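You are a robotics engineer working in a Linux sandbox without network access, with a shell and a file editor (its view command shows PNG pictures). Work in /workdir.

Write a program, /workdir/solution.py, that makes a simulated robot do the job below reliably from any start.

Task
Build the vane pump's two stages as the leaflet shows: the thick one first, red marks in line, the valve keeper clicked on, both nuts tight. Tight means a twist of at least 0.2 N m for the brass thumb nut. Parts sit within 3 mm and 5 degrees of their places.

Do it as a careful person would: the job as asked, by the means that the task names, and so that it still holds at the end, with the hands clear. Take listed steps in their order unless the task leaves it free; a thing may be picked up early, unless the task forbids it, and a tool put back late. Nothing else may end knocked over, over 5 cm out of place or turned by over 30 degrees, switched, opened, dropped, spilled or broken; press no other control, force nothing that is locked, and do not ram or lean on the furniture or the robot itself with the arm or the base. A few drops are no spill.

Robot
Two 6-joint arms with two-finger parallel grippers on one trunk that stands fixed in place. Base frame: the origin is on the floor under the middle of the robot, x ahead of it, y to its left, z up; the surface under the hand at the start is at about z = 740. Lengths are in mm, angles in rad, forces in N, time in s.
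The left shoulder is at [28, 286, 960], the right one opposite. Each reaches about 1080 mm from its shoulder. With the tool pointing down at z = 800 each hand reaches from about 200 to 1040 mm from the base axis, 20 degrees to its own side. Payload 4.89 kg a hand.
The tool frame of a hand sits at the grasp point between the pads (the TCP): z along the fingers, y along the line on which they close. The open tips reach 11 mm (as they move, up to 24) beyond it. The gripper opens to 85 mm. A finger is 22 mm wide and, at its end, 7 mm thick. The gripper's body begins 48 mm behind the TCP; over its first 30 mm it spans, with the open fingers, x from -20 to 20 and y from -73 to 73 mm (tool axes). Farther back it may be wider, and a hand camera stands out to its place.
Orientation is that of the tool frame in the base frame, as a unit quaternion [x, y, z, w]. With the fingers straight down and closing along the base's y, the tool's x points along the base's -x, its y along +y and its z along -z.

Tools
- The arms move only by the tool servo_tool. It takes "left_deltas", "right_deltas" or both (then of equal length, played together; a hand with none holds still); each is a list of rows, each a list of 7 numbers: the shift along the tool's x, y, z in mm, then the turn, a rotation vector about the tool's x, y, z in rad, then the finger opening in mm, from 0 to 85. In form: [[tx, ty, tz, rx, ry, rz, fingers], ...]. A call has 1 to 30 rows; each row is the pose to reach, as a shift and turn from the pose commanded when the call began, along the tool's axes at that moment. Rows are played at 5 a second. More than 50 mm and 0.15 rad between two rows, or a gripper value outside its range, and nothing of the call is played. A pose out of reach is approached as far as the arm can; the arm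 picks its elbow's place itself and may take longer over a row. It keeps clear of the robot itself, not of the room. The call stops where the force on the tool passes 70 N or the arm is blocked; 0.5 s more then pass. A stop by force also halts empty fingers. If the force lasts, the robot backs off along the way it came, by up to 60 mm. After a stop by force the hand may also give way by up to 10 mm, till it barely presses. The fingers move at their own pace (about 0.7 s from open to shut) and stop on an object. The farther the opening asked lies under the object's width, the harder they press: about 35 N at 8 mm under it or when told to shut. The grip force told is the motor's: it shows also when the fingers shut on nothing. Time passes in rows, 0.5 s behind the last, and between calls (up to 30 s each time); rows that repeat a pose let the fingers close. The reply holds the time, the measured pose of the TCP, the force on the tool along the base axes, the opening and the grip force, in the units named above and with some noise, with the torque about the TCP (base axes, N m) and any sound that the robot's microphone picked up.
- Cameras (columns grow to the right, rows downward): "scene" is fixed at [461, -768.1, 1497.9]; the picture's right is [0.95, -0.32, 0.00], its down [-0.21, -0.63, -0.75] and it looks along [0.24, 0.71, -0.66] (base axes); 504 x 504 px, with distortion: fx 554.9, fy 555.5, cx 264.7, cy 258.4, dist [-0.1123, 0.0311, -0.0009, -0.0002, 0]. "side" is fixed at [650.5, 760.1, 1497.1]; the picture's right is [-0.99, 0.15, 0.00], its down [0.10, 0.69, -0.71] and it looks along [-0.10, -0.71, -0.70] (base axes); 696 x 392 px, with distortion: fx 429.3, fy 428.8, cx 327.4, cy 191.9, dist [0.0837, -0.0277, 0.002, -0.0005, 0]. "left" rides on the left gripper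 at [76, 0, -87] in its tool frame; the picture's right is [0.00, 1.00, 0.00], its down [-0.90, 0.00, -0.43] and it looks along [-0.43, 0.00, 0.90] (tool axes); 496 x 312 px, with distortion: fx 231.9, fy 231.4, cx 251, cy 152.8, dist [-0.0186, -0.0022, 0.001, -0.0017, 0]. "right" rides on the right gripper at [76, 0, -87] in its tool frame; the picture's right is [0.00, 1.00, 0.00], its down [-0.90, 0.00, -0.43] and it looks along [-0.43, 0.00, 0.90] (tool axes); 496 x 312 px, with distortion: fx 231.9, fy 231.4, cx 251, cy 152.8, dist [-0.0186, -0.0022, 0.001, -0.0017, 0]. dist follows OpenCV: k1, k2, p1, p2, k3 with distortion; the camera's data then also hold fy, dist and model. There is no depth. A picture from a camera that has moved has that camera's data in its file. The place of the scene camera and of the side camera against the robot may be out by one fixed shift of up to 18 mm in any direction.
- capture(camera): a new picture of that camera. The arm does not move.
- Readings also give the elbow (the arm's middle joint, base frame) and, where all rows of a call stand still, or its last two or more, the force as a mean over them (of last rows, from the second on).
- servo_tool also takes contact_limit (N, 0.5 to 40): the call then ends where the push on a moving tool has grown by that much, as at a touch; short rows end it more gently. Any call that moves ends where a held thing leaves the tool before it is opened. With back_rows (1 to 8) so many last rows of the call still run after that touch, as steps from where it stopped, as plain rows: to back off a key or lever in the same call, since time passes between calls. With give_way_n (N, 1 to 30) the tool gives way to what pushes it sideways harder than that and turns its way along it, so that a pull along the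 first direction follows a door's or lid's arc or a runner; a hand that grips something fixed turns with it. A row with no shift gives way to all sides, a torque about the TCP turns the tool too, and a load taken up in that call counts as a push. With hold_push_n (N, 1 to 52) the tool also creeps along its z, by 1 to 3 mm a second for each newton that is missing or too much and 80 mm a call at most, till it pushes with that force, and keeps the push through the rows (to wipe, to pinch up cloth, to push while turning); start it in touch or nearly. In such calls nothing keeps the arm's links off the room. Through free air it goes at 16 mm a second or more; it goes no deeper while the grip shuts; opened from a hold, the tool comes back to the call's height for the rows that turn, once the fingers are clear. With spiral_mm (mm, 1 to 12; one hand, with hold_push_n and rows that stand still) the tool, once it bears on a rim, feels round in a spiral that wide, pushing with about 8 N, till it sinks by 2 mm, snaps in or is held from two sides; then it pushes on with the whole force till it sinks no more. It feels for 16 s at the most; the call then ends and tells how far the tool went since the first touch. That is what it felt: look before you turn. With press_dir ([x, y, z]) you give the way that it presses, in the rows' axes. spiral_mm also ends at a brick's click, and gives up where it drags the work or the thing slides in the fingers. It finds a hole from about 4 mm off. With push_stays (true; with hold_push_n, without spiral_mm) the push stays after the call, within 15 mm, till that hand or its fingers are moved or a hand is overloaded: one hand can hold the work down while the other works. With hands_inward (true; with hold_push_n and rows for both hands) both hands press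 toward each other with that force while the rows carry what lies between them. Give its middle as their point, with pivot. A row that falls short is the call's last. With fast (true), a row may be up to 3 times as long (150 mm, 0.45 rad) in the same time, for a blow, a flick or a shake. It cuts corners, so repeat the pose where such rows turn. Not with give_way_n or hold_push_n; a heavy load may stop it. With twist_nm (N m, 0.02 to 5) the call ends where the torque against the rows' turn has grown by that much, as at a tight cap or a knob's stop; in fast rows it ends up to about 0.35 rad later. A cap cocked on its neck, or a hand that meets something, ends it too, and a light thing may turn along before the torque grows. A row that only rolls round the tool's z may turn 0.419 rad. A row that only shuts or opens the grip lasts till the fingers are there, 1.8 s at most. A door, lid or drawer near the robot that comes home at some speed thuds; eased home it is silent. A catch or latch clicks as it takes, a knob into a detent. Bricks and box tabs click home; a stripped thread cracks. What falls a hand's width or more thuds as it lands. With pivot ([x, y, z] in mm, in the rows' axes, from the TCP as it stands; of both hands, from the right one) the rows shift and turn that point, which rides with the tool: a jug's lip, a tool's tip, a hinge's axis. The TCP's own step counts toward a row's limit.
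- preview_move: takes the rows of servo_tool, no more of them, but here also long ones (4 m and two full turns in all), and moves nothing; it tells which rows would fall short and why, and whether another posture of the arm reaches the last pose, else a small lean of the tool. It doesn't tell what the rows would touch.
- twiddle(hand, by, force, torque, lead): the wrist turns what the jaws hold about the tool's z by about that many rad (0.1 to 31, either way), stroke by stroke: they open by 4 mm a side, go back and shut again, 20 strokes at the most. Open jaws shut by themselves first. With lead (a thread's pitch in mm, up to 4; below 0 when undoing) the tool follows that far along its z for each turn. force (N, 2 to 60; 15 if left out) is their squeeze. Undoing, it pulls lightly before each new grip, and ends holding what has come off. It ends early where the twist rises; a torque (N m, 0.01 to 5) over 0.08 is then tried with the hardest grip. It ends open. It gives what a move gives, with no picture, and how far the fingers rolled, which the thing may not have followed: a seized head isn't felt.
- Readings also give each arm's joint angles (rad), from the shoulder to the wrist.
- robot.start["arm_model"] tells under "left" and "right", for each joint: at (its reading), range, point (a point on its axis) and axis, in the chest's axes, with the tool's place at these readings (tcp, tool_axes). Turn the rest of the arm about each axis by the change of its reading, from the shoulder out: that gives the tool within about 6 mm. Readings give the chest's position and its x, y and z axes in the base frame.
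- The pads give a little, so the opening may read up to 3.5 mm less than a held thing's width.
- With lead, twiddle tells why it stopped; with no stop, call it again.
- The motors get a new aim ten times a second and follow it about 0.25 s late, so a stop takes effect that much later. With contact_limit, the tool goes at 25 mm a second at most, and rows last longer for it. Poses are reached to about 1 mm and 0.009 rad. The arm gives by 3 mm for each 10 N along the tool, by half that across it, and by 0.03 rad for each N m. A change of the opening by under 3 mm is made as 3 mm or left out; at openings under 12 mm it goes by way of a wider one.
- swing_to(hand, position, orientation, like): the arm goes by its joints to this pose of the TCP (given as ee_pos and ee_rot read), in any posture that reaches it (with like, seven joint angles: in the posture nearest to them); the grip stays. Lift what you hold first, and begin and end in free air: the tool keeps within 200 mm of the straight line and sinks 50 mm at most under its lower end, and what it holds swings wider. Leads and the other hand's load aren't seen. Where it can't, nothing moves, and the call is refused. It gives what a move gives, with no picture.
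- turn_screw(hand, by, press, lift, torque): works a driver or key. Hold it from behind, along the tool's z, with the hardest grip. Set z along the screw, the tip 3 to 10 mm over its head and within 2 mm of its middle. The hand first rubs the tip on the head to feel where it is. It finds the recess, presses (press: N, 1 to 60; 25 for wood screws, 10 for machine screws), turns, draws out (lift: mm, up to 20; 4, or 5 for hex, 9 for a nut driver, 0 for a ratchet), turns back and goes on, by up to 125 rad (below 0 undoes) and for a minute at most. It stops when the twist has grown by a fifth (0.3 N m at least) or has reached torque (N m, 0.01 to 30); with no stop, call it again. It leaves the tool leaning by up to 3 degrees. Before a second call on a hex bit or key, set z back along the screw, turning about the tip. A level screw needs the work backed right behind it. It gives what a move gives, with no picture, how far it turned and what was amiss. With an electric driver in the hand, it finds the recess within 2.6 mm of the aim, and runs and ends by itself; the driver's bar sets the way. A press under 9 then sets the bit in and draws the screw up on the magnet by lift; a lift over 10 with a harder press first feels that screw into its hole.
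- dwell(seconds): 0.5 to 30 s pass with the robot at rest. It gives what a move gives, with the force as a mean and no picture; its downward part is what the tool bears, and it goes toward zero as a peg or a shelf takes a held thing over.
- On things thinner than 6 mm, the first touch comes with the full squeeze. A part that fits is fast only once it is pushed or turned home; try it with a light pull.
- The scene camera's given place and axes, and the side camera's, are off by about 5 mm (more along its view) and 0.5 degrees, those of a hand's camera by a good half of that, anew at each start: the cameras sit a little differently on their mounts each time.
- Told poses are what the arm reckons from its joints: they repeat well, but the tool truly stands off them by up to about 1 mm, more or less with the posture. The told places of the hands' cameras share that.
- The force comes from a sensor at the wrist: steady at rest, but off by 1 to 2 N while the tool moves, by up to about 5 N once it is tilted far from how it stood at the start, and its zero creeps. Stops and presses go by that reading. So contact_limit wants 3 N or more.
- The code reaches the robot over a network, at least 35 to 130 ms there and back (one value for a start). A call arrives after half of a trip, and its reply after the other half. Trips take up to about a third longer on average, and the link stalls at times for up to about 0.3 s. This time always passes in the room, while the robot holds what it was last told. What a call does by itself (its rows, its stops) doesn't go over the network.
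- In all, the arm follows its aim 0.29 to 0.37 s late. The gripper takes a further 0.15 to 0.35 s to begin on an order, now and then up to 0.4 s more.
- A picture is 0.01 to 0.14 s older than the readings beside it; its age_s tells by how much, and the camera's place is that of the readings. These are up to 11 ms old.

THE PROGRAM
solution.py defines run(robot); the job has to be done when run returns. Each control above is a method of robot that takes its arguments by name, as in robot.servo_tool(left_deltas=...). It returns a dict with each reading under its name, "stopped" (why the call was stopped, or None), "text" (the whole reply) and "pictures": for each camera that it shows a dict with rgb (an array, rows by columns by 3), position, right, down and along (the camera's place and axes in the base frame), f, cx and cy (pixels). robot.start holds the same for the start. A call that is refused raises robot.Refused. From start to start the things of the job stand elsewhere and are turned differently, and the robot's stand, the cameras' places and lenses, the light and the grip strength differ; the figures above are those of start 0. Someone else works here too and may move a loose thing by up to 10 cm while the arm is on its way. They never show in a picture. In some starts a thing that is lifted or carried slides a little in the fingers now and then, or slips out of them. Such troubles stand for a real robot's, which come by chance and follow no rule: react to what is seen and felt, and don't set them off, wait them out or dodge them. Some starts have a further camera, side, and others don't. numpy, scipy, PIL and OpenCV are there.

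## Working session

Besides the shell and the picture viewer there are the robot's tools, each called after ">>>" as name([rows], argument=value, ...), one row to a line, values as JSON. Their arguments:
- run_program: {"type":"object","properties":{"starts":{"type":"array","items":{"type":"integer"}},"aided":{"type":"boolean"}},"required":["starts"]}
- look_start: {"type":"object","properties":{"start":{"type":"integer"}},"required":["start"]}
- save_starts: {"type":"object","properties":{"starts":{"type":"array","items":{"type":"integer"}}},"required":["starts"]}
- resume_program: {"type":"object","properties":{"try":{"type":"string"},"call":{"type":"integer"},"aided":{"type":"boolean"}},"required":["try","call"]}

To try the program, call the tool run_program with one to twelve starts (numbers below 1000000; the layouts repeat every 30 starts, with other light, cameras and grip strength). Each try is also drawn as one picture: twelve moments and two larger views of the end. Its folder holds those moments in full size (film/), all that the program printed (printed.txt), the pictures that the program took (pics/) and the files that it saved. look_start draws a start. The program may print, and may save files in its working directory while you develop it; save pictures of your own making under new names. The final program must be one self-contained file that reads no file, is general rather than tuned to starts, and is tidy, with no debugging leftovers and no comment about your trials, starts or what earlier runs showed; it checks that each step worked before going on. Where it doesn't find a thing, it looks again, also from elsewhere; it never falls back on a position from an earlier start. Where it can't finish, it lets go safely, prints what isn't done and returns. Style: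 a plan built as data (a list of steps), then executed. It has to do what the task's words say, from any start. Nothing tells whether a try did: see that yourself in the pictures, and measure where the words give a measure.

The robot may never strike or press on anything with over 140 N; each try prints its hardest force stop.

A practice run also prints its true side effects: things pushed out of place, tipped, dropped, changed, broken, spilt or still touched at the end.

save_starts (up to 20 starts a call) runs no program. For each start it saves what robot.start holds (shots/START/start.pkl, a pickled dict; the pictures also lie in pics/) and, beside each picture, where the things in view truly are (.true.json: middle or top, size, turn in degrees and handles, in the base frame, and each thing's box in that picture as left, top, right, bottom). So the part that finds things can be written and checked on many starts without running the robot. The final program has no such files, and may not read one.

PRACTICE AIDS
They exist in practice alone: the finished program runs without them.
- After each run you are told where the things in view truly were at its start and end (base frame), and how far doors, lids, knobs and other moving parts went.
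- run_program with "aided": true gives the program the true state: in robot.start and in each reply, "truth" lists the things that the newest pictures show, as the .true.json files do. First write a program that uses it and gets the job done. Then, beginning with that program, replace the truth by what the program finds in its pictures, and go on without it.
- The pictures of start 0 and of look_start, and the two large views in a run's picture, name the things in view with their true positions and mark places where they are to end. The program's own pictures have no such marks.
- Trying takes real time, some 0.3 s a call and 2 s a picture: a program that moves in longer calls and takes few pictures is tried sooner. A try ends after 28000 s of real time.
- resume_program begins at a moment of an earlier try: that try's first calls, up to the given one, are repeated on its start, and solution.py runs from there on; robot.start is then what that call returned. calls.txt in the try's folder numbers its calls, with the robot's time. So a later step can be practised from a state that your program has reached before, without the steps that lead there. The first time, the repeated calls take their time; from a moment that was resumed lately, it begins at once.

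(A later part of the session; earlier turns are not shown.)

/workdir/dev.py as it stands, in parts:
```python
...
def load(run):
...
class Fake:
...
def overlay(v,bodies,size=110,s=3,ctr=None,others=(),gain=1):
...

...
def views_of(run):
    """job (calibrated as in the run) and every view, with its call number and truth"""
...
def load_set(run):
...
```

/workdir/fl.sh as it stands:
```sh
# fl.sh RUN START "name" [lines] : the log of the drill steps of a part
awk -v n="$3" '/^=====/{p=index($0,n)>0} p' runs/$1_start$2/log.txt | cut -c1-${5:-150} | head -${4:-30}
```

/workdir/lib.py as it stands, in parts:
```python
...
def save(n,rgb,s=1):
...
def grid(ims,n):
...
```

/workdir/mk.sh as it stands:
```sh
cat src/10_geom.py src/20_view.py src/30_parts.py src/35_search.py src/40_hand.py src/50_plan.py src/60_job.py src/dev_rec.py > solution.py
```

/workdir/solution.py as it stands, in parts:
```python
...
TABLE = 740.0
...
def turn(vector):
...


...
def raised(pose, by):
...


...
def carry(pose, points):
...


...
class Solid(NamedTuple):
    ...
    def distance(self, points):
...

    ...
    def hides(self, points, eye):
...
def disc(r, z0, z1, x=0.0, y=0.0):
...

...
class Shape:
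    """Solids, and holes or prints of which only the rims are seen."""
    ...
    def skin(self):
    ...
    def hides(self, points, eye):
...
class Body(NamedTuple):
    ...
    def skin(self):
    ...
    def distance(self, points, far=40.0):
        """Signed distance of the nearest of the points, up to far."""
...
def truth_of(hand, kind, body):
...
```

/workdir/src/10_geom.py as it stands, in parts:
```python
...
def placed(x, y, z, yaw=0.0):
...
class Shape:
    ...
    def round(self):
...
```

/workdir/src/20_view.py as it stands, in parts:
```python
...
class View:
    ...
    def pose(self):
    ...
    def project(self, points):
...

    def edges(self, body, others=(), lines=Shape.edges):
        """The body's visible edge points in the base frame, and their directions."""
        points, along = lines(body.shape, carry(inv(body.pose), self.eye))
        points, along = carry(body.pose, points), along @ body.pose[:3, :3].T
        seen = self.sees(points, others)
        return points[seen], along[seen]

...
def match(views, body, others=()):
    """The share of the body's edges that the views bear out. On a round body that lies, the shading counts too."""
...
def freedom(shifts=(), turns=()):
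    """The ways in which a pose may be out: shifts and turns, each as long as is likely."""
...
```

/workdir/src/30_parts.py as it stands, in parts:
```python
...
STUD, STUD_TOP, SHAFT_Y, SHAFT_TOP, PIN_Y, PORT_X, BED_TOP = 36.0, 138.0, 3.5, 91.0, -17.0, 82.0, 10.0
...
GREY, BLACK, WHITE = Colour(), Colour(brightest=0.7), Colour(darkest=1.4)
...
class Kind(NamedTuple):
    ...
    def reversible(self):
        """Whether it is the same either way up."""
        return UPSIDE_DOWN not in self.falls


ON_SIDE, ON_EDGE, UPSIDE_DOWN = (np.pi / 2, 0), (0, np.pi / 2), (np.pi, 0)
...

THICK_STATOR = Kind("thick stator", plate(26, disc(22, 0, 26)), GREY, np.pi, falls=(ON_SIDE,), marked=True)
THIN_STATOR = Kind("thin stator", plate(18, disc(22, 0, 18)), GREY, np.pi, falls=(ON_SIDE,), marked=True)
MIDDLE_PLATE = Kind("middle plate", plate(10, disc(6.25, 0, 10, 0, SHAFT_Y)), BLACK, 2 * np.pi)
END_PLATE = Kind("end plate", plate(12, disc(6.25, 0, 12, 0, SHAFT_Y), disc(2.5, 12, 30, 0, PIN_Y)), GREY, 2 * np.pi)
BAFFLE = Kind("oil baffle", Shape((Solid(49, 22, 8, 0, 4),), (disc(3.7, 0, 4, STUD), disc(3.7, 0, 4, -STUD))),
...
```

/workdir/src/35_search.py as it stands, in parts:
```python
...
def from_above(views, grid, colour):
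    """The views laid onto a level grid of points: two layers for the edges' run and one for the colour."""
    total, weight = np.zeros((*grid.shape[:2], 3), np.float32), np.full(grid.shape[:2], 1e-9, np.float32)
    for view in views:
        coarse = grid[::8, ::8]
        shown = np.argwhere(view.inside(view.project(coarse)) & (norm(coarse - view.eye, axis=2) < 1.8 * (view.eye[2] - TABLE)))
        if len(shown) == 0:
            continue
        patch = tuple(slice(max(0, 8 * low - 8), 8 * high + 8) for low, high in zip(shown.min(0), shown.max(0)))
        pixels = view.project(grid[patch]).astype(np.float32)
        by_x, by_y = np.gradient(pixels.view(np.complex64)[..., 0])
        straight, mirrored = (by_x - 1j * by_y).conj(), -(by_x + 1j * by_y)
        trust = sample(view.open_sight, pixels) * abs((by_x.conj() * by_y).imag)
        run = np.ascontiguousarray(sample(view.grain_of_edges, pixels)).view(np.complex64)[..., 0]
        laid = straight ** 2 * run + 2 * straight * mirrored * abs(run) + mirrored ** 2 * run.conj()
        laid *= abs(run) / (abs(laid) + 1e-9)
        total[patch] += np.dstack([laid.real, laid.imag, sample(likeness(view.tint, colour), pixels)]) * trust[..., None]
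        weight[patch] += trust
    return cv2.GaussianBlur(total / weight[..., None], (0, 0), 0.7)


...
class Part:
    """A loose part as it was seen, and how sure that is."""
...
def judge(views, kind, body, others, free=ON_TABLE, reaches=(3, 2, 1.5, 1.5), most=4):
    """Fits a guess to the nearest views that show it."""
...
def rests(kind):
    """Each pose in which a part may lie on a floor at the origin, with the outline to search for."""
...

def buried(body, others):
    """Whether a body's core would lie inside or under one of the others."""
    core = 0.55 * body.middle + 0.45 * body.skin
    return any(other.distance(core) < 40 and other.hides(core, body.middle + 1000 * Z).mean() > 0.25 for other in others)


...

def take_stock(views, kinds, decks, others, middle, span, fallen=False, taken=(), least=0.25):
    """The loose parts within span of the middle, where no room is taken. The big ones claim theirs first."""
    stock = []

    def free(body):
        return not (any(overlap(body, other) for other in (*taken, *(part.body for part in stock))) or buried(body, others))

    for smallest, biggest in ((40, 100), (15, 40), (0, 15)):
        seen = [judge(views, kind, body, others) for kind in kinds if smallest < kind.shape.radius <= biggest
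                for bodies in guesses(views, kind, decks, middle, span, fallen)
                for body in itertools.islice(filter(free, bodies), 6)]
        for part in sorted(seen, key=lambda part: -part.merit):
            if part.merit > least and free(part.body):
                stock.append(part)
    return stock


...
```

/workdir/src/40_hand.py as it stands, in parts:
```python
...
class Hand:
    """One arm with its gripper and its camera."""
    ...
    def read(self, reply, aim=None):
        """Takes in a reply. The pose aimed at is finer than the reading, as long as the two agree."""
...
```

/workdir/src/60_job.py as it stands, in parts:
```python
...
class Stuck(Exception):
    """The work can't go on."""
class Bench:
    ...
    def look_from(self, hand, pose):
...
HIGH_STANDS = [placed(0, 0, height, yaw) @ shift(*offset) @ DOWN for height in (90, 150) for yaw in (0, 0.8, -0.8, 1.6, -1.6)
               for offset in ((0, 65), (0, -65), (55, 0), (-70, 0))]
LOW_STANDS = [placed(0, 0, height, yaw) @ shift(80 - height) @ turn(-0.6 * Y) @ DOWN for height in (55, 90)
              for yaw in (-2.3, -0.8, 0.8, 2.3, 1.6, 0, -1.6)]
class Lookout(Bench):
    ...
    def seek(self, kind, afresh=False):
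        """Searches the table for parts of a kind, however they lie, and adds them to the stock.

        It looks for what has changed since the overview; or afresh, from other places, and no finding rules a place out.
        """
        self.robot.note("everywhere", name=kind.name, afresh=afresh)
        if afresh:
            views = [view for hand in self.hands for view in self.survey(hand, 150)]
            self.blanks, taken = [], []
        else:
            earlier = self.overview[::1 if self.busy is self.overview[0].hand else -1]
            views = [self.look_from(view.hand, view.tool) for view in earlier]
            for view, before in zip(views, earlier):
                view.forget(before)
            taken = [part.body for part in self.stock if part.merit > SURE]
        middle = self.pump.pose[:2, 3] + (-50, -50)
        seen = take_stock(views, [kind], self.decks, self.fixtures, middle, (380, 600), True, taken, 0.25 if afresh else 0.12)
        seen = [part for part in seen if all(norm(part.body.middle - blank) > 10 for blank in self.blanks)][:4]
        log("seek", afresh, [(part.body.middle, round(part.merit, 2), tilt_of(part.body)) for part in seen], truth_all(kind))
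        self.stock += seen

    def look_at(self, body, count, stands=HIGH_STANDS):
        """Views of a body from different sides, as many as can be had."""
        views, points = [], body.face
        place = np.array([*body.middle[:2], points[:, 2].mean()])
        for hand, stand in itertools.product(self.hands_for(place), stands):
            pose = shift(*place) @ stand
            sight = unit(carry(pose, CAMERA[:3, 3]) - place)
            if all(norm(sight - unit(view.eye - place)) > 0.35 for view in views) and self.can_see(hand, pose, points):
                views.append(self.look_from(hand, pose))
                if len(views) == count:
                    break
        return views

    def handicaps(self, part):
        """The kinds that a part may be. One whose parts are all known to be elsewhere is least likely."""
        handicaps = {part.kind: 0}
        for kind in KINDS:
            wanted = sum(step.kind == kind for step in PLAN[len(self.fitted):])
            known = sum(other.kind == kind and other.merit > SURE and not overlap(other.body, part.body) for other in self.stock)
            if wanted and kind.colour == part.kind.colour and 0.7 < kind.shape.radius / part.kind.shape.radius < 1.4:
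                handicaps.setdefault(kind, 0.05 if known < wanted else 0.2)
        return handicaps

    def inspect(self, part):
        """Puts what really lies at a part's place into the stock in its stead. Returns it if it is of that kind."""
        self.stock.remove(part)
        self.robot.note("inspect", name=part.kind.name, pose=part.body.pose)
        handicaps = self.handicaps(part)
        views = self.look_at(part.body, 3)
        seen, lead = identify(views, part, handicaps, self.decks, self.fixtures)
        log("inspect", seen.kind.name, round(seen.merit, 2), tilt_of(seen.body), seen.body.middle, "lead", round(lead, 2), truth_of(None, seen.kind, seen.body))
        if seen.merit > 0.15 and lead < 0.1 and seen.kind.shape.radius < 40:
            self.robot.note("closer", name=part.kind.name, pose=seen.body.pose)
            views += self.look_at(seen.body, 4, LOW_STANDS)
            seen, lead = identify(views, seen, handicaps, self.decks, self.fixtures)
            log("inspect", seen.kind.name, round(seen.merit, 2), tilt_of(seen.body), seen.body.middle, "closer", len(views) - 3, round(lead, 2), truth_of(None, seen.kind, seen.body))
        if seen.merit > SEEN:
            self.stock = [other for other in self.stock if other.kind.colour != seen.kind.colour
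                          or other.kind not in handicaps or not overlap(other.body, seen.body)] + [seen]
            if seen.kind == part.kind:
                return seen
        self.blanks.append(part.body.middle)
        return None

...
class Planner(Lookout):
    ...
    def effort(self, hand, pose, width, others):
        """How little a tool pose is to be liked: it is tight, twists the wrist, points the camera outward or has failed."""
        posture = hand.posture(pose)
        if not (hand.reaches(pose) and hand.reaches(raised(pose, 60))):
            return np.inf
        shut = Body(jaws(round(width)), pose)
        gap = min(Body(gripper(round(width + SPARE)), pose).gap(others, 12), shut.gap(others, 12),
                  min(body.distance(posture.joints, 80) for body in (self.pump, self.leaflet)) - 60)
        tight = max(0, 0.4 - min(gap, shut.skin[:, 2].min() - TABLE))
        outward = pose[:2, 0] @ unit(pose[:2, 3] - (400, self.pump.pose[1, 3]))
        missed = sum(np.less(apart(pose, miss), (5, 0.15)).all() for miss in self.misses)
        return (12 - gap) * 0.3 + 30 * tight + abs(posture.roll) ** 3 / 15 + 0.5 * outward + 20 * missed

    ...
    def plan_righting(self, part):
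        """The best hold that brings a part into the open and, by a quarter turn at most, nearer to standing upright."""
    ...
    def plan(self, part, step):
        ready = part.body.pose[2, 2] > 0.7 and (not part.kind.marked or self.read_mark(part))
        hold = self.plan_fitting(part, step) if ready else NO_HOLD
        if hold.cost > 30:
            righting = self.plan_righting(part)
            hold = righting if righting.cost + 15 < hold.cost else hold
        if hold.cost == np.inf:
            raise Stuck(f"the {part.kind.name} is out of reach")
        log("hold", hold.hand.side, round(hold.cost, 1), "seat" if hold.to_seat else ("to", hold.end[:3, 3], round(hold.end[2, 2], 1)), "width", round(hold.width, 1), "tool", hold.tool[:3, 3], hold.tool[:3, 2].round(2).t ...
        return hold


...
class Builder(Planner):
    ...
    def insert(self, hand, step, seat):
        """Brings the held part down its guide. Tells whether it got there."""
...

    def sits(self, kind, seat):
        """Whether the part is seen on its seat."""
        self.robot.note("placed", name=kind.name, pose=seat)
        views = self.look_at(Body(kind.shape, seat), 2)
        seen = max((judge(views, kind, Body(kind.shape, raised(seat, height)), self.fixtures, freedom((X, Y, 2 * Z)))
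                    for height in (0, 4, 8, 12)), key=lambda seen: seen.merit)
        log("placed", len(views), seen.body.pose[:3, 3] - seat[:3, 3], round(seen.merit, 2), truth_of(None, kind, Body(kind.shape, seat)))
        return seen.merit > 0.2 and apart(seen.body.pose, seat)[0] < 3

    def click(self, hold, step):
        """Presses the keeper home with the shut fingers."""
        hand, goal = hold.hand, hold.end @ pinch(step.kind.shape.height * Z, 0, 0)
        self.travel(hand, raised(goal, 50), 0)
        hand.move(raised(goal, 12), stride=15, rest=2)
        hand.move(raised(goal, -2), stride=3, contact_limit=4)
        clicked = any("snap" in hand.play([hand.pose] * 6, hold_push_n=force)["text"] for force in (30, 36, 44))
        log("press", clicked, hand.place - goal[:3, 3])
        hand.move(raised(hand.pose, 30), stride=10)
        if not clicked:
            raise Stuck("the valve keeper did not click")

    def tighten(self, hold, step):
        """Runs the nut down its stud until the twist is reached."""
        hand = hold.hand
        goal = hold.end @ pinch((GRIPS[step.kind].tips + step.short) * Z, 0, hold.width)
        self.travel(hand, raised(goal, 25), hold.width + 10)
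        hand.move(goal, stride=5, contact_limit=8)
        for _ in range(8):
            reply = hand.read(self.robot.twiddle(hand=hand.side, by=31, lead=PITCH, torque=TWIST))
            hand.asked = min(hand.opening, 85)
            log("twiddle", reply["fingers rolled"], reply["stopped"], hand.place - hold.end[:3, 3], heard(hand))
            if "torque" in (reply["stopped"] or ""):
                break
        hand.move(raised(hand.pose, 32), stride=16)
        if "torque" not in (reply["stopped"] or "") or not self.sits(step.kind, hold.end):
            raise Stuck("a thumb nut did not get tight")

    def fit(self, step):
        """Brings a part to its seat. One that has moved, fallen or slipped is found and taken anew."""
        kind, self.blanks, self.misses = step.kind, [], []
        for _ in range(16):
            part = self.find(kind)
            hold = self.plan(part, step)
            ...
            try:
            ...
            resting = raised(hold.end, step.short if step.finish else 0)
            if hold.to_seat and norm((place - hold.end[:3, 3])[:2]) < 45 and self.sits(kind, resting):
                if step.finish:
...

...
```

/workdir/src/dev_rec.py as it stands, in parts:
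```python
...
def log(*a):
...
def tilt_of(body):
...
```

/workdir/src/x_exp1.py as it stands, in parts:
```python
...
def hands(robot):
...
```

```bash
cd /workdir; sh fl.sh 022 23 "stator" 44 170; echo; sh fl.sh 022 15 "thick stator" 24 170
```

```text
===== thick stator call 54
inspect thick stator 0.78 0 [474.3, 203.8, 753.5] lead 0.69 TRUE [-0.3, -0.8, -0.5] yaw 0 tilt 0
mark 0.84 0.009999999776482582
mark 0.79 0.8199999928474426
hold left 2.9 seat width 58 tool [-0.0, 0.0, 34.7] [0.0, 0.0, -1.0]
hover 0.73 [0.3, 0.3, 0.0]
grip 58.1 dz 0.3 30.3 [-0.5, -0.1, 0.4]
gauge [-0.0, -0.2, -0.4] [-0.0, 0.2, 0.0] 0.7 TRUE [-0.6, -0.9, -0.7] yaw 0 tilt 0
DROP row 27 of 29 tilt -0.0
SLIPPED [618.7, 119.9, 925.5]
placed 2 [1.2, 0.6, -3.4] 0.13 TRUE [111.2, 14.2, -32.0] yaw 14 tilt 0
seek False [[[453.9, -10.9, 769.0], 0.22, 90]] ['TRUE', [[[452.0, -7.0, 775.0], 88]]]
inspect thick stator 0.42 92 [451.9, -7.6, 775.0] lead 0.28 TRUE [0.1, 0.6, -0.0] yaw 0 tilt 88
hold right 35.3 ['to', [461.1, 216.3, 787.9], -0.0] width 26.0 tool [-6.9, 20.3, 13.0] [0.32, -0.95, -0.0]
hover 0.49 [0.2, 0.7, 0.0]
grip 25.7 dz 0.0 35.9 [-0.1, 1.7, 0.0]
gauge [-0.2, 0.1, -0.5] [0.0, -0.8, 0.0] 0.58 TRUE [-0.3, 0.2, -0.9] yaw 0 tilt 88
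down [0.5, 0.3, -0.3] [0.3, 1.9, -4.6] stopped in row 7 (right hand): the force on the tool changed by as much as was asked; the commanded pose now lies on the row's line
inspect thick stator 0.57 90 [455.5, 203.5, 786.7] lead 0.4 TRUE [-0.5, -0.5, -0.7] yaw -34 tilt 90
hold left -0.3 ['to', [449.8, 209.8, 740.0], 1.0] width 58.0 tool [-14.5, -0.0, 21.4] [0.87, 0.0, -0.5]
hover 0.73 [0.4, -0.2, 0.0]
grip 58.1 dz 0.1 30.4 [0.4, 1.5, 0.7]
gauge [-0.4, -0.2, -0.0] [-0.0, 0.1, 0.2] 0.73 TRUE [-0.8, -0.4, -1.3] yaw -7 tilt 90
down [-0.8, -0.9, 0.3] [1.9, 1.2, -3.0] stopped in row 7 (left hand): the force on the tool changed by as much as was asked; the commanded pose now lies on the row's line
inspect thick stator 0.76 0 [450.5, 209.6, 753.5] lead 0.69 TRUE [-0.5, -0.6, -0.5] yaw 0 tilt 180
mark 0.82 0.9300000071525574
hold left 2.8 seat width 58 tool [0.0, -0.0, 34.7] [-0.0, 0.0, -1.0]
hover 0.74 [0.1, 0.4, 0.0]
grip 58.1 dz 0.3 29.9 [-0.2, 0.1, 0.4]
gauge [0.4, -0.1, -0.3] [-0.0, 0.7, -0.0] 0.74 TRUE [-0.1, -0.6, -0.6] yaw -180 tilt 180
gauge [-0.1, -0.0, 0.1] [-0.0, 0.1, 0.0] 0.58 TRUE [0.1, 0.1, -0.6] yaw -180 tilt 180
lower True [-0.3, -0.0, 0.6] [-0.1, 0.3, -6.2] []
placed 2 [0.1, -0.3, -0.1] 0.73 TRUE [0.2, -0.8, 0.0] yaw 180 tilt 180
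===== thin stator call 299
inspect thin stator 0.69 0 [730.6, 133.9, 749.3] lead 0.58 TRUE [0.4, 0.1, -0.3] yaw 180 tilt 0
mark 0.68 0.7200000286102295
hold right 2.4 seat width 58 tool [0.0, -0.0, 25.7] [-0.0, 0.0, -1.0]
hover 0.65 [-0.2, -0.3, 0.0]
grip 58.1 dz 0.3 29.6 [-0.2, -0.4, 1.0]
gauge [-0.0, 0.1, -0.1] [0.0, 0.0, -0.1] 0.63 TRUE [0.6, 0.2, -0.9] yaw 0 tilt 0
  ! 318 None ['heard: thud']
DROP row 5 of 10 tilt -0.0
SLIPPED [641.7, 122.5, 915.7]
placed 2 [0.2, 0.2, 2.4] 0.08 TRUE [0.2, -0.8, -32.0] yaw 180 tilt 180

===== thick stator call 54
inspect thick stator 0.74 0 [674.2, 220.8, 752.8] lead 0.63 TRUE [-0.2, -0.8, 0.2] yaw 0 tilt 0
mark 0.79 0.0
mark 0.75 0.8100000023841858
hold left 3.5 seat width 58 tool [0.0, -0.0, 34.7] [-0.0, 0.0, -1.0]
hover 0.72 [0.1, -0.4, 0.0]
grip 58.0 dz 0.7 29.4 [-1.0, -0.2, 1.3]
gauge [-0.2, -0.0, 0.0] [-0.0, 0.1, 0.1] 0.67 TRUE [-0.8, -0.0, -0.1] yaw 0 tilt 0
  ! 76 None ['heard: thud']
DROP row 13 of 27 tilt 0.0
SLIPPED [619.6, 168.1, 925.9]
seek False [[[644.2, 147.9, 752.7], 0.33, 0]] ['TRUE', [[[641.0, 149.0, 760.0], 168]]]
inspect thick stator 0.79 12 [641.2, 149.3, 760.4] lead 0.61 TRUE [-0.2, -0.3, -0.4] yaw 0 tilt 168
mark 0.72 0.9200000166893005
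hold right 5.5 seat width 58 tool [0.0, -0.0, 34.7] [-0.0, 0.0, -1.0]
hover 0.79 [-0.1, 0.3, 0.0]
grip 58.0 dz -0.0 30.1 [0.8, 0.6, 1.5]
gauge [-0.0, -0.1, -0.1] [-0.0, 0.2, -0.2] 0.69 TRUE [-0.5, -0.5, 0.0] yaw -180 tilt 168
gauge [-0.1, 0.1, 0.1] [0.0, -0.1, 0.2] 0.69 TRUE [-0.1, -0.4, -0.3] yaw 180 tilt 179
lower True [0.6, -0.2, 89.9] [0.2, 0.5, -4.9] []
spiral [0.6, 0.8, 10.1] [-0.6, 0.6, -3.8] 
lower True [0.1, -0.0, 1.7] [-0.8, -0.1, -5.4] []
spiral [0.3, 0.6, -0.0] [-1.0, -0.1, 1.1] 
placed 2 [0.8, 0.5, 0.3] 0.72 TRUE [1.0, 0.5, 0.0] yaw 180 tilt 180
```

```bash
cd /workdir && sh mk.sh && cat > t37.py <<'E'
import sys, numpy as np, solution as S, cv2
from dev import *
job,V=views_of('022_start23'); ims=[]; note=None
for v in V:
    note=v.note or note
    if note and note['name']=='thick stator' and note['label']=='inspect':
        t=[t for t in v.truth if 'thick stator' in t['name']]
        if t:
            im=overlay(v,[],190,1.5,ctr=v.project(np.array(t[0]['centre'])),gain=np.clip(120/np.median(v.rgb),1,2.5)); cv2.putText(im,f"{v.n} tilt {t[0]['tilt']}",(2,12),0,.45,(255,255,0),1); ims.append(im)
print(len(ims)); save('film',grid(ims[:15],5))
E
python t37.py
```

```text
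15
```

View /workdir/v/film.png

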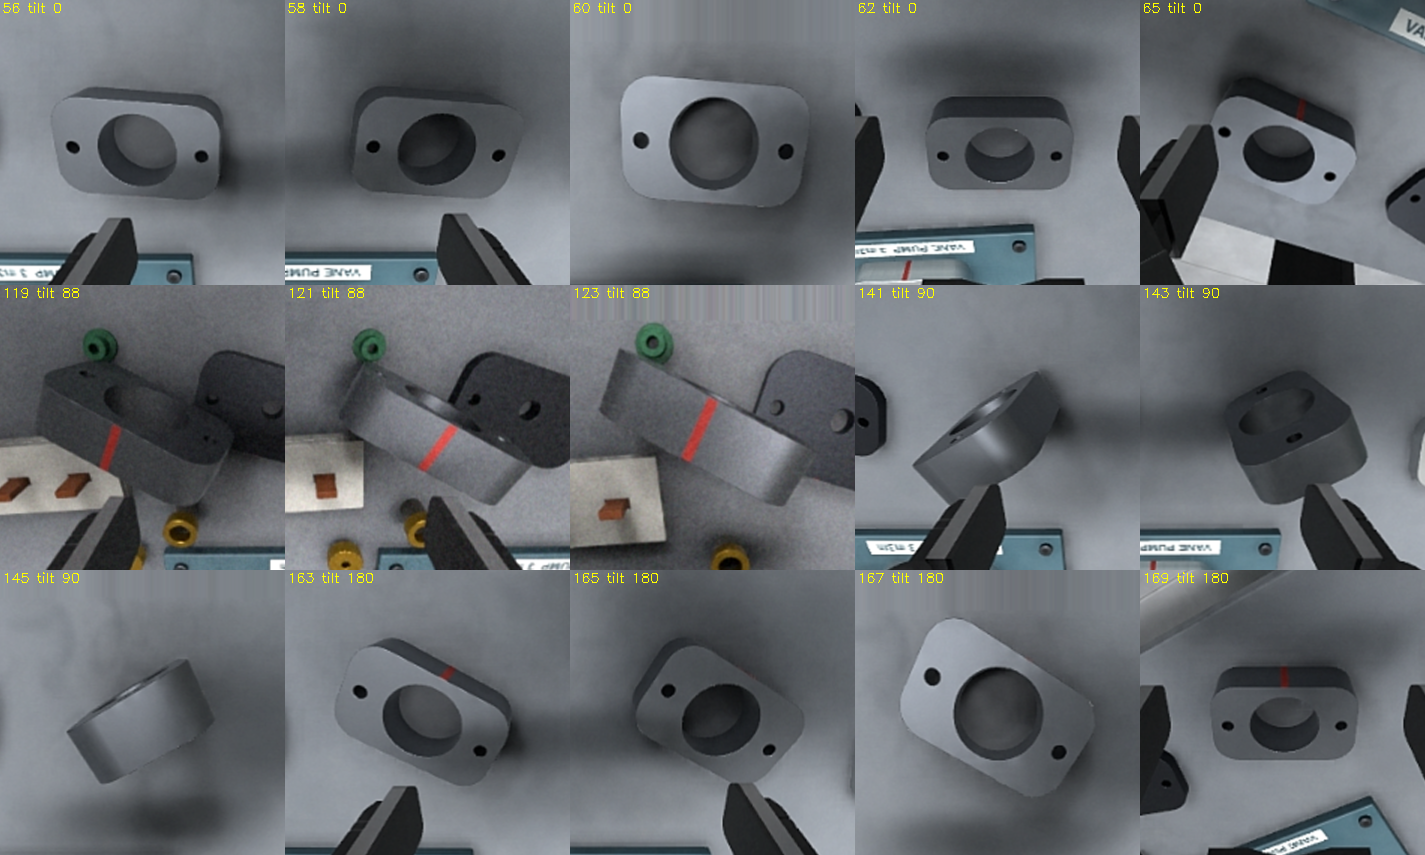

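```bash
cd /workdir && sh fl.sh 022 15 "long vane" 200 175 | grep -v "^gauge\|^hover" | head -42; echo; echo ==25; sh fl.sh 022 25 "thin stator" 200 175 | tail -n +6 | head -32
```

```text
===== long vane call 173
inspect long vane 0.51 0 [424.5, -16.2, 760.9] lead 0.22 TRUE [-0.5, 0.2, 0.1] yaw 180 tilt 0
hold right 4.0 seat width 5 tool [2.3, -0.0, 41.9] [0.03, 0.0, -1.0]
grip 4.8 dz -0.4 33.2 [0.2, 0.6, 0.3]
  ! 190 None ['heard: thud']
DROP row 20 of 30 tilt -0.0
SLIPPED [536.5, 74.6, 931.1]
seek False [[[499.4, 89.7, 742.8], 0.55, 90], [[495.8, 91.3, 752.5], 0.13, 0]] ['TRUE', [[[427.0, 24.0, 761.0], 0], [[500.0, 89.0, 742.0], 90]]]
inspect long vane 0.63 90 [499.9, 89.2, 742.8] lead 0.81 TRUE [0.1, -0.2, -0.8] yaw 0 tilt 90
hold left 19.4 ['to', [580.0, 300.5, 765.0], -1.0] width 12.0 tool [0.0, 24.2, -1.4] [-0.0, -0.78, 0.63]
grip 12.4 dz -1.0 27.0 [0.5, -1.1, -1.2]
down [0.1, 0.4, -0.0] [-2.3, 2.0, -1.1] stopped in row 7 (left hand): the force on the tool changed by as much as was asked; the commanded pose now lies on the row's line, as 
inspect long vane 0.5 0 [427.5, 23.9, 760.9] lead 0.24 TRUE [-0.5, 0.1, 0.1] yaw 180 tilt 0
hold right 4.1 seat width 5 tool [2.3, -0.0, 41.9] [0.03, 0.0, -1.0]
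grip 4.8 dz -0.0 32.8 [0.6, 0.9, 1.0]
lower False [0.2, 0.4, 0.1] [0.3, 0.8, 0.8] []
placed 2 [0.1, 0.6, 3.1] 0.45 TRUE [0.5, -0.2, 0.5] yaw -179 tilt 0
seek False [] ['TRUE', [[[574.0, 106.0, 781.0], 0], [[580.0, 300.0, 753.0], 0]]]
inspect long vane 0.67 0 [580.6, 300.4, 752.5] lead 0.58 TRUE [-0.6, -0.4, 0.5] yaw -179 tilt 0
hold left 2.7 seat width 5 tool [2.3, 0.0, 41.9] [0.03, 0.0, -1.0]
grip 4.8 dz -0.3 33.1 [-0.8, 0.0, -0.0]
lower True [0.1, -0.1, 13.8] [0.2, -0.2, 0.4] []
spiral [-2.0, 1.8, 13.0] [-0.9, -0.6, 7.8] : it sank and bears again, or is held from
lower True [-0.1, -0.2, 14.0] [-0.4, -0.1, 1.2] []
spiral [-1.4, 1.8, 13.0] [-0.6, 0.2, 7.8] : it sank and bears again, or is held from
lower True [0.3, 0.1, 13.7] [-0.6, -0.2, 1.8] []
spiral [-0.9, 1.9, 13.3] [-1.5, 0.7, 7.6] : it sank and bears again, or is held from
lower True [0.2, 0.6, 13.7] [-0.8, -0.1, 2.0] []
spiral [-2.1, 2.1, 13.4] [-0.2, 0.7, 7.7] : it sank and bears again, or is held from
down [0.4, -0.5, -0.3] [-0.8, 0.4, 0.8] stopped in row 7 (left hand): the force on the tool changed by as much as was asked; the commanded pose now lies on the row's line, as 
inspect long vane 0.65 1 [670.9, 271.4, 752.6] lead 0.6 TRUE [0.1, -0.4, 0.4] yaw 178 tilt 0
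hold left 2.7 seat width 5 tool [2.3, 0.0, 41.9] [0.03, 0.0, -1.0]
grip 4.8 dz -0.5 33.2 [-0.8, 0.1, 0.5]
lower True [0.0, 0.7, 14.8] [-0.7, 0.4, 1.3] []
spiral [-2.6, 2.3, 14.0] [-1.1, -0.1, 7.9] : it sank and bears again, or is held from
lower True [-0.0, -0.1, 14.5] [-0.9, -0.1, 0.6] []
spiral [-0.8, 2.1, 14.2] [-1.2, 0.2, 7.9] : it sank and bears again, or is held from
lower True [0.1, -0.1, 14.2] [-1.0, 0.6, 2.0] []
spiral [-1.3, 2.3, 14.3] [-0.6, -0.3, 7.8] : it sank and bears again, or is held from
lower True [0.5, 0.6, 14.6] [-1.1, 0.5, 1.8] []
spiral [-0.8, -2.0, 14.4] [-1.5, -0.2, 7.8] : it sank and bears again, or is held from
down [1.3, -0.4, 0.0] [-0.4, -0.3, 0.4] stopped in row 7 (left hand): the force on the tool changed by as much as was asked; the commanded pose now lies on the row's line, as 

==25
grip 58.0 dz 0.1 29.2 [-0.4, -0.2, 1.3]
gauge [-0.1, 0.1, 0.3] [0.0, 0.2, -0.2] 0.75 TRUE [-0.1, 0.5, -0.5] yaw 0 tilt 0
DROP row 11 of 16 tilt -0.0
SLIPPED [568.3, 86.8, 915.2]
placed 2 [-1.0, -0.5, -0.8] 0.12 TRUE [-0.0, -0.1, -32.0] yaw 0 tilt 0
seek False [[[606.8, 81.6, 779.0], 0.18, 90], [[547.7, 30.0, 833.1], 0.14, 90], [[582.6, 94.0, 833.0], 0.13, 90]] ['TRUE', [[[434.0, 126.0, 760.0], 14]]]
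inspect thin stator 0.46 90 [608.7, 72.3, 779.2] lead 0.37 TRUE [-38.7, -2.3, 1.8] yaw 180 tilt 0
hold right 313.3 ['to', [452.2, 284.6, 769.0], 0.0] width 18.0 tool [17.2, 21.8, 9.0] [0.0, -1.0, 0.0]
hover 0.36 [2.4, 3.1, 0.0]
inspect thin stator 0.43 86 [610.8, 76.2, 768.8] lead 0.31 TRUE [-40.8, -6.2, 12.2] yaw 179 tilt 0
hold right 399.8 ['to', [452.2, 284.6, 773.6], 0.0] width 18.0 tool [3.6, 21.5, 9.0] [-0.16, -0.99, 0.0]
hover 0.41 [0.4, 0.3, 0.0]
descent stopped [-0.9, 0.2, 38.1] [-1.8, -0.5, 3.9]
inspect thin stator 0.49 84 [612.4, 77.6, 769.8] lead 0.36 TRUE [-42.4, -7.6, 11.2] yaw 179 tilt 0
hold right 406.2 ['to', [467.8, 275.6, 773.6], -0.0] width 18.0 tool [3.5, 21.5, 9.0] [-0.16, -0.99, 0.0]
hover 0.27 [-0.5, -3.2, 0.0]
inspect thin stator 0.45 84 [612.8, 85.4, 769.7] lead 0.4 TRUE [-42.8, -15.4, 11.3] yaw 179 tilt 0
hold right 410.2 ['to', [647.8, 284.6, 773.6], 0.0] width 18.0 tool [18.6, 17.3, 9.0] [-0.53, -0.85, 0.0]
  ! 460 stopped in row 8 (right hand): the force on the tool passed its limit at 70 N (the readings are from after the stop); the commanded pose is now the measured one []
inspect thin stator 0.42 84 [612.8, 88.2, 769.6] lead 0.36 TRUE [-42.8, -18.2, 11.4] yaw 179 tilt 0
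hold left 409.5 ['to', [647.8, 275.6, 773.6], 0.0] width 18.0 tool [18.6, 17.3, 9.0] [-0.53, -0.85, 0.0]
  ! 472 stopped in row 8 (left hand): the force on the tool passed its limit at 70 N (the readings are from after the stop); the commanded pose is now the measured one []
inspect thin stator 0.4 84 [612.7, 80.8, 769.8] lead 0.36 TRUE [-42.7, -10.8, 11.2] yaw 179 tilt 0
hold left 397.2 ['to', [644.5, 272.3, 773.6], 0.0] width 18.0 tool [-14.2, 24.4, 9.0] [-0.16, -0.99, 0.0]
hover 0.36 [-1.2, -1.1, 0.0]
descent stopped [-2.7, 0.6, 37.8] [-1.2, 1.6, 4.6]
inspect thin stator 0.41 84 [612.6, 71.5, 769.9] lead 0.37 TRUE [-42.6, -1.5, 11.1] yaw 179 tilt 0
hold left 421.0 ['to', [644.5, 272.3, 773.6], 0.0] width 18.0 tool [9.3, 20.6, 9.0] [-0.16, -0.99, 0.0]
hover 0.42 [-1.0, -0.3, 0.0]
descent stopped [-2.2, -0.0, 37.7] [-1.4, 0.1, 2.2]
inspect thin stator 0.43 84 [612.8, 64.2, 770.0] lead 0.38 TRUE [-42.8, 5.8, 11.0] yaw 179 tilt 0
hold left 405.0 ['to', [635.5, 287.9, 773.6], -0.0] width 18.0 tool [3.5, 21.5, 9.0] [-0.16, -0.99, 0.0]
```

```bash
cd /workdir && sh fl.sh 022 28 "thick rotor" 200 175 | tail -n +6 | head -16; echo; sh fl.sh 022 24 "short vane" 200 175 | grep -B3 -A6 "DROP\|SLIP" | tail -24
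```

```text
gauge [-0.5, -0.2, 0.3] [-0.0, 0.1, 0.0] 0.63 TRUE [0.6, -0.1, -1.0] yaw 180 tilt 0
  ! 106 None ['heard: thud']
DROP row 15 of 20 tilt 0.0
SLIPPED [620.3, 42.1, 931.9]
placed 2 [-1.3, 0.1, 13.5] 0.19 TRUE [-90.4, 332.7, -31.8] yaw 69 tilt 0
seek False [[[946.5, 360.7, 757.9], 0.14, 90], [[669.0, 67.1, 767.9], 0.14, 90], [[603.8, -39.6, 768.0], 0.13, 90]] ['TRUE', [[[995.0, 366.0, 758.0], 90]]]
inspect thick rotor 0.09 90 [966.6, 365.7, 757.9] lead 0.01 TRUE [28.4, 0.3, 0.1] yaw 105 tilt 90
inspect thick rotor 0.21 90 [652.4, 84.6, 757.9] lead 0.08 TRUE [-120.4, 268.4, -8.9] yaw -83 tilt 0
inspect thick rotor 0.11 90 [633.7, 58.3, 812.0] closer 2 0.02 TRUE [-101.7, 294.7, -63.0] yaw 101 tilt 0
inspect thick rotor 0.34 90 [595.8, -13.8, 808.5] lead 0.09 TRUE [-63.8, 366.8, -59.5] yaw -111 tilt 0
inspect thick rotor 0.38 81 [580.7, -1.5, 756.7] closer 4 0.24 TRUE [-48.7, 354.5, -7.7] yaw -111 tilt 0
hold right 33.2 ['to', [437.9, -123.3, 757.7], 0.2] width 35.7 tool [-0.6, 21.3, 9.1] [0.03, -0.99, -0.16]
hover 0.14 [0.5, 1.2, 0.0]
inspect thick rotor 0.0 81 [580.7, -1.5, 756.7] lead 0.0 TRUE [-48.7, 354.5, -7.7] yaw -111 tilt 0
seek False [[[379.5, 71.4, 757.9], 0.22, 90], [[634.5, 48.7, 811.9], 0.16, 90]] ['TRUE', [[[995.0, 366.0, 758.0], 90]]]
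inspect thick rotor 0.35 72 [382.3, 46.7, 741.0] lead 0.23 TRUE [149.7, 306.3, 8.0] yaw -108 tilt 0

gauge [-0.4, -0.1, 0.0] [0.0, -0.0, -0.0] 0.48 TRUE [-0.7, 0.1, 0.4] yaw -180 tilt 1
  ! 666 None ['heard: thud']
  ! 667 None ['heard: thud']
DROP row 4 of 29 tilt 0.39
SLIPPED [554.8, -47.3, 822.1]
seek False [[[724.1, 58.4, 827.9], 0.13, 90]] ['TRUE', [[[692.0, -287.0, 6.0], 90], [[724.0, 56.0, 813.0], 0]]]
inspect short vane 0.22 90 [723.3, 58.1, 827.9] lead 0.03 TRUE [0.7, -2.1, -14.9] yaw 171 tilt 0
inspect short vane 0.15 90 [723.7, 59.0, 827.6] closer 4 0.14 TRUE [0.3, -3.0, -14.6] yaw 172 tilt 0
seek False [] ['TRUE', [[[692.0, -287.0, 6.0], 90], [[724.0, 56.0, 813.0], 0]]]
seek True [] ['TRUE', [[[692.0, -287.0, 6.0], 90], [[724.0, 56.0, 813.0], 0]]]
```

```bash
cd /workdir && cat > t38.py <<'E'
import glob,re,collections,numpy as np
rows=collections.defaultdict(list)
for f in sorted(glob.glob('runs/0[12]*_start*/log.txt')):
    L=open(f).read().split('\n'); name=None; out=[]
    for i,l in enumerate(L):
        if l.startswith('====='): name=l[6:].split(' call')[0]
        if l.startswith('SLIPPED') and not any('DROP' in m for m in L[i-2:i]): out.append(name.replace(' ','_')+':'+str(round(float(re.findall(r'[\d.]+',l)[-1])-740)))
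        m=re.match(r'placed (\d) \[(.*?)\] (\S+)(?: TRUE \[(.*?)\])?',l)
        if m and int(f.split('/')[1][:3])>=17:
            d=[float(x) for x in m[2].split(',')]; t=[float(x) for x in m[4].split(',')] if m[4] else None
            if t is None or np.abs(t).max()<2: rows[name].append((d[2],float(m[3]),np.hypot(*d[:2])))
    if out: print(f.split('/')[1],' '.join(out))
for k,v in rows.items():
    v=np.array(v); print(k,len(v),'dz',v[:,0].min(),v[:,0].max(),'xy',v[:,2].max().round(1),'merit',np.sort(v[:,1])[:3],np.median(v[:,1]).round(2))
E
python t38.py
```

```text
019_start12 thick_stator:126 thick_rotor:67 oil_baffle:172
019_start7 thick_stator:84 oil_baffle:173
020_start17 thumb_nut:78
020_start18 short_vane:79
020_start20 spacer_sleeve:62 spacer_sleeve:120 inlet_strainer:72
020_start22 short_vane:83
021_start17 thumb_nut:50
021_start18 spacer_sleeve:52
021_start20 short_vane:93 thumb_nut:54
021_start22 valve_keeper:49
022_start15 long_vane:192 long_vane:38 long_vane:108
022_start23 inlet_strainer:74
thick stator 11 dz -0.4 0.6 xy 1.2 merit [0.71 0.72 0.72] 0.73
thick rotor 9 dz -0.6 0.6 xy 0.8 merit [0.59 0.68 0.7 ] 0.73
long vane 16 dz 0.7 3.1 xy 1.1 merit [0.39 0.4  0.42] 0.44
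middle plate 8 dz 0.2 1.0 xy 0.8 merit [0.56 0.65 0.66] 0.66
thin stator 7 dz 0.0 1.1 xy 1.0 merit [0.67 0.67 0.7 ] 0.7
thin rotor 6 dz 0.2 1.1 xy 0.6 merit [0.75 0.75 0.76] 0.77
short vane 12 dz 0.5 2.8 xy 1.1 merit [0.4  0.41 0.42] 0.46
end plate 6 dz 0.2 0.7 xy 0.7 merit [0.6  0.63 0.63] 0.64
exhaust valve 6 dz -0.0 1.4 xy 2.1 merit [0.51 0.52 0.55] 0.56
valve keeper 5 dz -2.2 0.8 xy 0.5 merit [0.55 0.57 0.59] 0.59
spacer sleeve 12 dz 0.2 1.7 xy 0.9 merit [-0.01  0.44  0.46] 0.48
oil baffle 6 dz -0.1 1.1 xy 0.7 merit [0.62 0.63 0.63] 0.64
thumb nut 27 dz -0.5 1.7 xy 0.7 merit [-0. -0. -0.] 0.7
inlet strainer 6 dz 0.0 1.6 xy 1.0 merit [0.73 0.76 0.8 ] 0.8
```

```bash
cd /workdir && python - <<'E'
p='src/20_view.py'; s=open(p).read()
s=s.replace('''    def edges(self, body, others=(), lines=Shape.edges):''','''    def overlook(self, bodies):
        """Blinds the view to the edges of known bodies."""
        keep = np.ones(self.rgb.shape[:2], np.uint8)
        for body in bodies:
            points, along = self.edges(body, [other for other in bodies if other is not body])
            strokes = self.project(points[:, None] + along[:, None] * [[-3], [3]])
            cv2.polylines(keep, list(np.int32(strokes * 8)), False, 0, 3, shift=3)
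        self.grain_of_edges = self.grain_of_edges * keep[..., None]

    def edges(self, body, others=(), lines=Shape.edges):''')
open(p,'w').write(s)

p='src/35_search.py'; s=open(p).read()
old=s[s.index("def buried(body, others):"):s.index("def take_stock(")]
s=s.replace(old,'''def core(body):
    return 0.55 * body.middle + 0.45 * body.skin


def buried(body, others):
    """Whether a body's core would lie inside or under one of the others."""
    points = core(body)
    return any(other.distance(points) < 40 and other.hides(points, body.middle + 1000 * Z).mean() > 0.25 for other in others)


def overlap(first, second):
    """Whether a body would lie inside or under another one, or round it."""
    return buried(first, [second]) or (buried(second, [first]) and first.distance(core(second)) < 0)


''')
open(p,'w').write(s)

p='src/30_parts.py'; s=open(p).read()
s=s.replace("        return UPSIDE_DOWN not in self.falls\n","        return all(abs(about_x) < 2.5 for about_x, _ in self.falls)\n")
s=s.replace('''disc(2.5, 12, 30, 0, PIN_Y)), GREY, 2 * np.pi)''','''disc(2.5, 12, 30, 0, PIN_Y)), GREY, 2 * np.pi,
                 falls=((-2.75, 0), ON_EDGE, (0, -np.pi / 2)))''')
s=s.replace("GREY, np.pi, falls=(ON_SIDE,), marked=True)","GREY, np.pi, falls=(ON_SIDE, ON_EDGE), marked=True)")
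open(p,'w').write(s)

p='src/60_job.py'; s=open(p).read()
s=s.replace('''        middle = self.pump.pose[:2, 3] + (-50, -50)
''','''        for view in views:
            view.overlook([self.pump, *self.fitted])
        middle = self.pump.pose[:2, 3] + (-50, -50)
''')
s=s.replace('''                views.append(self.look_from(hand, pose))
                if len(views) == count:
''','''                views.append(self.look_from(hand, pose))
                views[-1].overlook(known)
                if len(views) == count:
''')
s=s.replace("def look_at(self, body, count, stands=HIGH_STANDS):","def look_at(self, body, count, stands=HIGH_STANDS, known=()):")
s=s.replace('''        handicaps = self.handicaps(part)
        views = self.look_at(part.body, 3)
''','''        handicaps, known = self.handicaps(part), [self.pump, *self.fitted]
        views = self.look_at(part.body, 3, HIGH_STANDS, known)
''')
s=s.replace("views += self.look_at(seen.body, 4, LOW_STANDS)","views += self.look_at(seen.body, 4, LOW_STANDS, known)")
s=s.replace('''        tight = max(0, 0.4 - min(gap, shut.skin[:, 2].min() - TABLE))
''','''        tight = max(0, 0.4 - min(gap, shut.skin[:, 2].min() - TABLE))
        if tight > 3:
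            return np.inf
''')
s=s.replace('''        if hold.cost == np.inf:
            raise Stuck(f"the {part.kind.name} is out of reach")
        log(''','''        if hold.cost < np.inf: log(''')
s=s.replace('''            hand = hold.hand
            try:
''','''            hand = hold.hand
            if hold.cost == np.inf or sum(norm(miss[:2, 3] - part.body.middle[:2]) < 45 for miss in self.misses) > 4:
                log("NO HOLD")
                self.misses = []
                self.stock.remove(part)
                self.blanks.append(part.body.middle)
                continue
            try:
''')
old=s[s.index("    def sits(self, kind, seat):"):s.index("    def click(self")]
s=s.replace(old,'''    def sits(self, kind, seat, play=3):
        """Whether the part is seen on its seat, and no more than play over it."""
        self.robot.note("placed", name=kind.name, pose=seat)
        views = []
        for count, stands in ((2, HIGH_STANDS), (3, LOW_STANDS)):
            views += self.look_at(Body(kind.shape, seat), count, stands)
            seen = max((judge(views, kind, Body(kind.shape, raised(seat, height)), self.fixtures, freedom((X, Y, 2 * Z)), most=5)
                        for height in (0, 4, 8, 12)), key=lambda seen: seen.merit)
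            off = seen.body.pose[:3, 3] - seat[:3, 3]
            log("placed", len(views), off, round(seen.merit, 2), truth_of(None, kind, Body(kind.shape, seat)))
            if seen.merit > 0.25 and norm(off[:2]) < 3 and abs(off[2]) < play:
                return True
        return False

''')
s=s.replace("and self.sits(kind, resting):","and self.sits(kind, resting, 5):")
open(p,'w').write(s)
E
sh mk.sh; python - <<'E'
import sys; sys.path.insert(0,'/workdir')
import solution as S, numpy as np
for a in (2.75,-2.75):
    sk=S.carry(S.turn((a,0,0)),S.END_PLATE.shape.skin); raw=S.END_PLATE.shape.skin; low=raw[sk[:,2]<sk[:,2].min()+0.8]; print(a,np.unique(low[:,1:].round(),axis=0).tolist())
E
```

```text
2.75 [[-19.0, 30.0], [-18.0, 30.0], [-17.0, 30.0]]
-2.75 [[-17.0, 30.0], [-16.0, 30.0], [-15.0, 30.0], [27.0, 12.0], [28.0, 12.0], [29.0, 12.0]]
```

```bash
cd /workdir && python - <<'E'
p='src/60_job.py'; s=open(p).read()
s=s.replace("not overlap(other.body, part.body) for other","not overlap(part.body, other.body) for other")
s=s.replace("or not overlap(other.body, seen.body)]","or not overlap(seen.body, other.body)]")
open(p,'w').write(s)
p='src/30_parts.py'; s=open(p).read()
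s=s.replace("GREY, np.pi, falls=(ON_SIDE, ON_EDGE), marked=True)","GREY, np.pi, falls=(ON_SIDE,), marked=True)")
s=s.replace("falls=((-2.75, 0), ON_EDGE, (0, -np.pi / 2)))","falls=((-2.75, 0),))")
open(p,'w').write(s)
E
sh mk.sh; cat > t39.py <<'E'
import numpy as np, solution as S, time
from dev import *
D=load_set('021_start18'); job=D['job']; R=load('021_start18')
job.hands=[S.Hand(Fake(R[0][2]),s) for s in('left','right')]; job.busy=job.hands[0]
c=[c for c in D['cases'] if c['label']=='inspect'][0]; t0=time.time()
for v in c['views']: v.overlook([job.pump]); v.overlook([])
print('overlook',time.time()-t0)
for kind,idx in ((S.END_PLATE,1),(S.THIN_STATOR,1),(S.THICK_STATOR,1)):
    body=S.Body(kind.shape,S.placed(520,250,740,0.7)@S.rests(kind)[idx][0])
    for k in range(4):
        t0=time.time(); h=job.plan_righting(S.Part(kind,body,0.5)); print(kind.name,S.tilt_of(body),round(h.cost,1),h.width and round(h.width,1),h.end is not None and (h.end[2,2].round(2),round(np.ptp(S.Body(kind.shape,h.end).skin[:,2]))),round(time.time()-t0,1))
        if h.end is None or abs(h.end[2,2])>0.99 and (kind.reversible or h.end[2,2]>0): break
        body=S.Body(kind.shape,h.end)
E
python t39.py
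```

```text
overlook 0.0699310302734375
end plate 158 77.9 58.0 (np.float64(-1.0), 30) 0.3
end plate 180 34.7 58.0 (np.float64(-0.0), 92) 0.2
end plate 90 0.7 58.0 (np.float64(1.0), 30) 0.7
thin stator 90 34.6 18.0 (np.float64(0.0), 58) 0.2
thin stator 90 34.6 18.0 (np.float64(0.0), 58) 0.2
thin stator 90 34.6 18.0 (np.float64(-0.0), 58) 0.2
thin stator 90 34.6 18.0 (np.float64(0.0), 58) 0.2
thick stator 90 34.6 26.0 (np.float64(0.0), 58) 0.2
thick stator 90 34.6 26.0 (np.float64(0.0), 58) 0.2
thick stator 90 34.6 26.0 (np.float64(-0.0), 58) 0.2
thick stator 90 34.6 26.0 (np.float64(0.0), 58) 0.2
```

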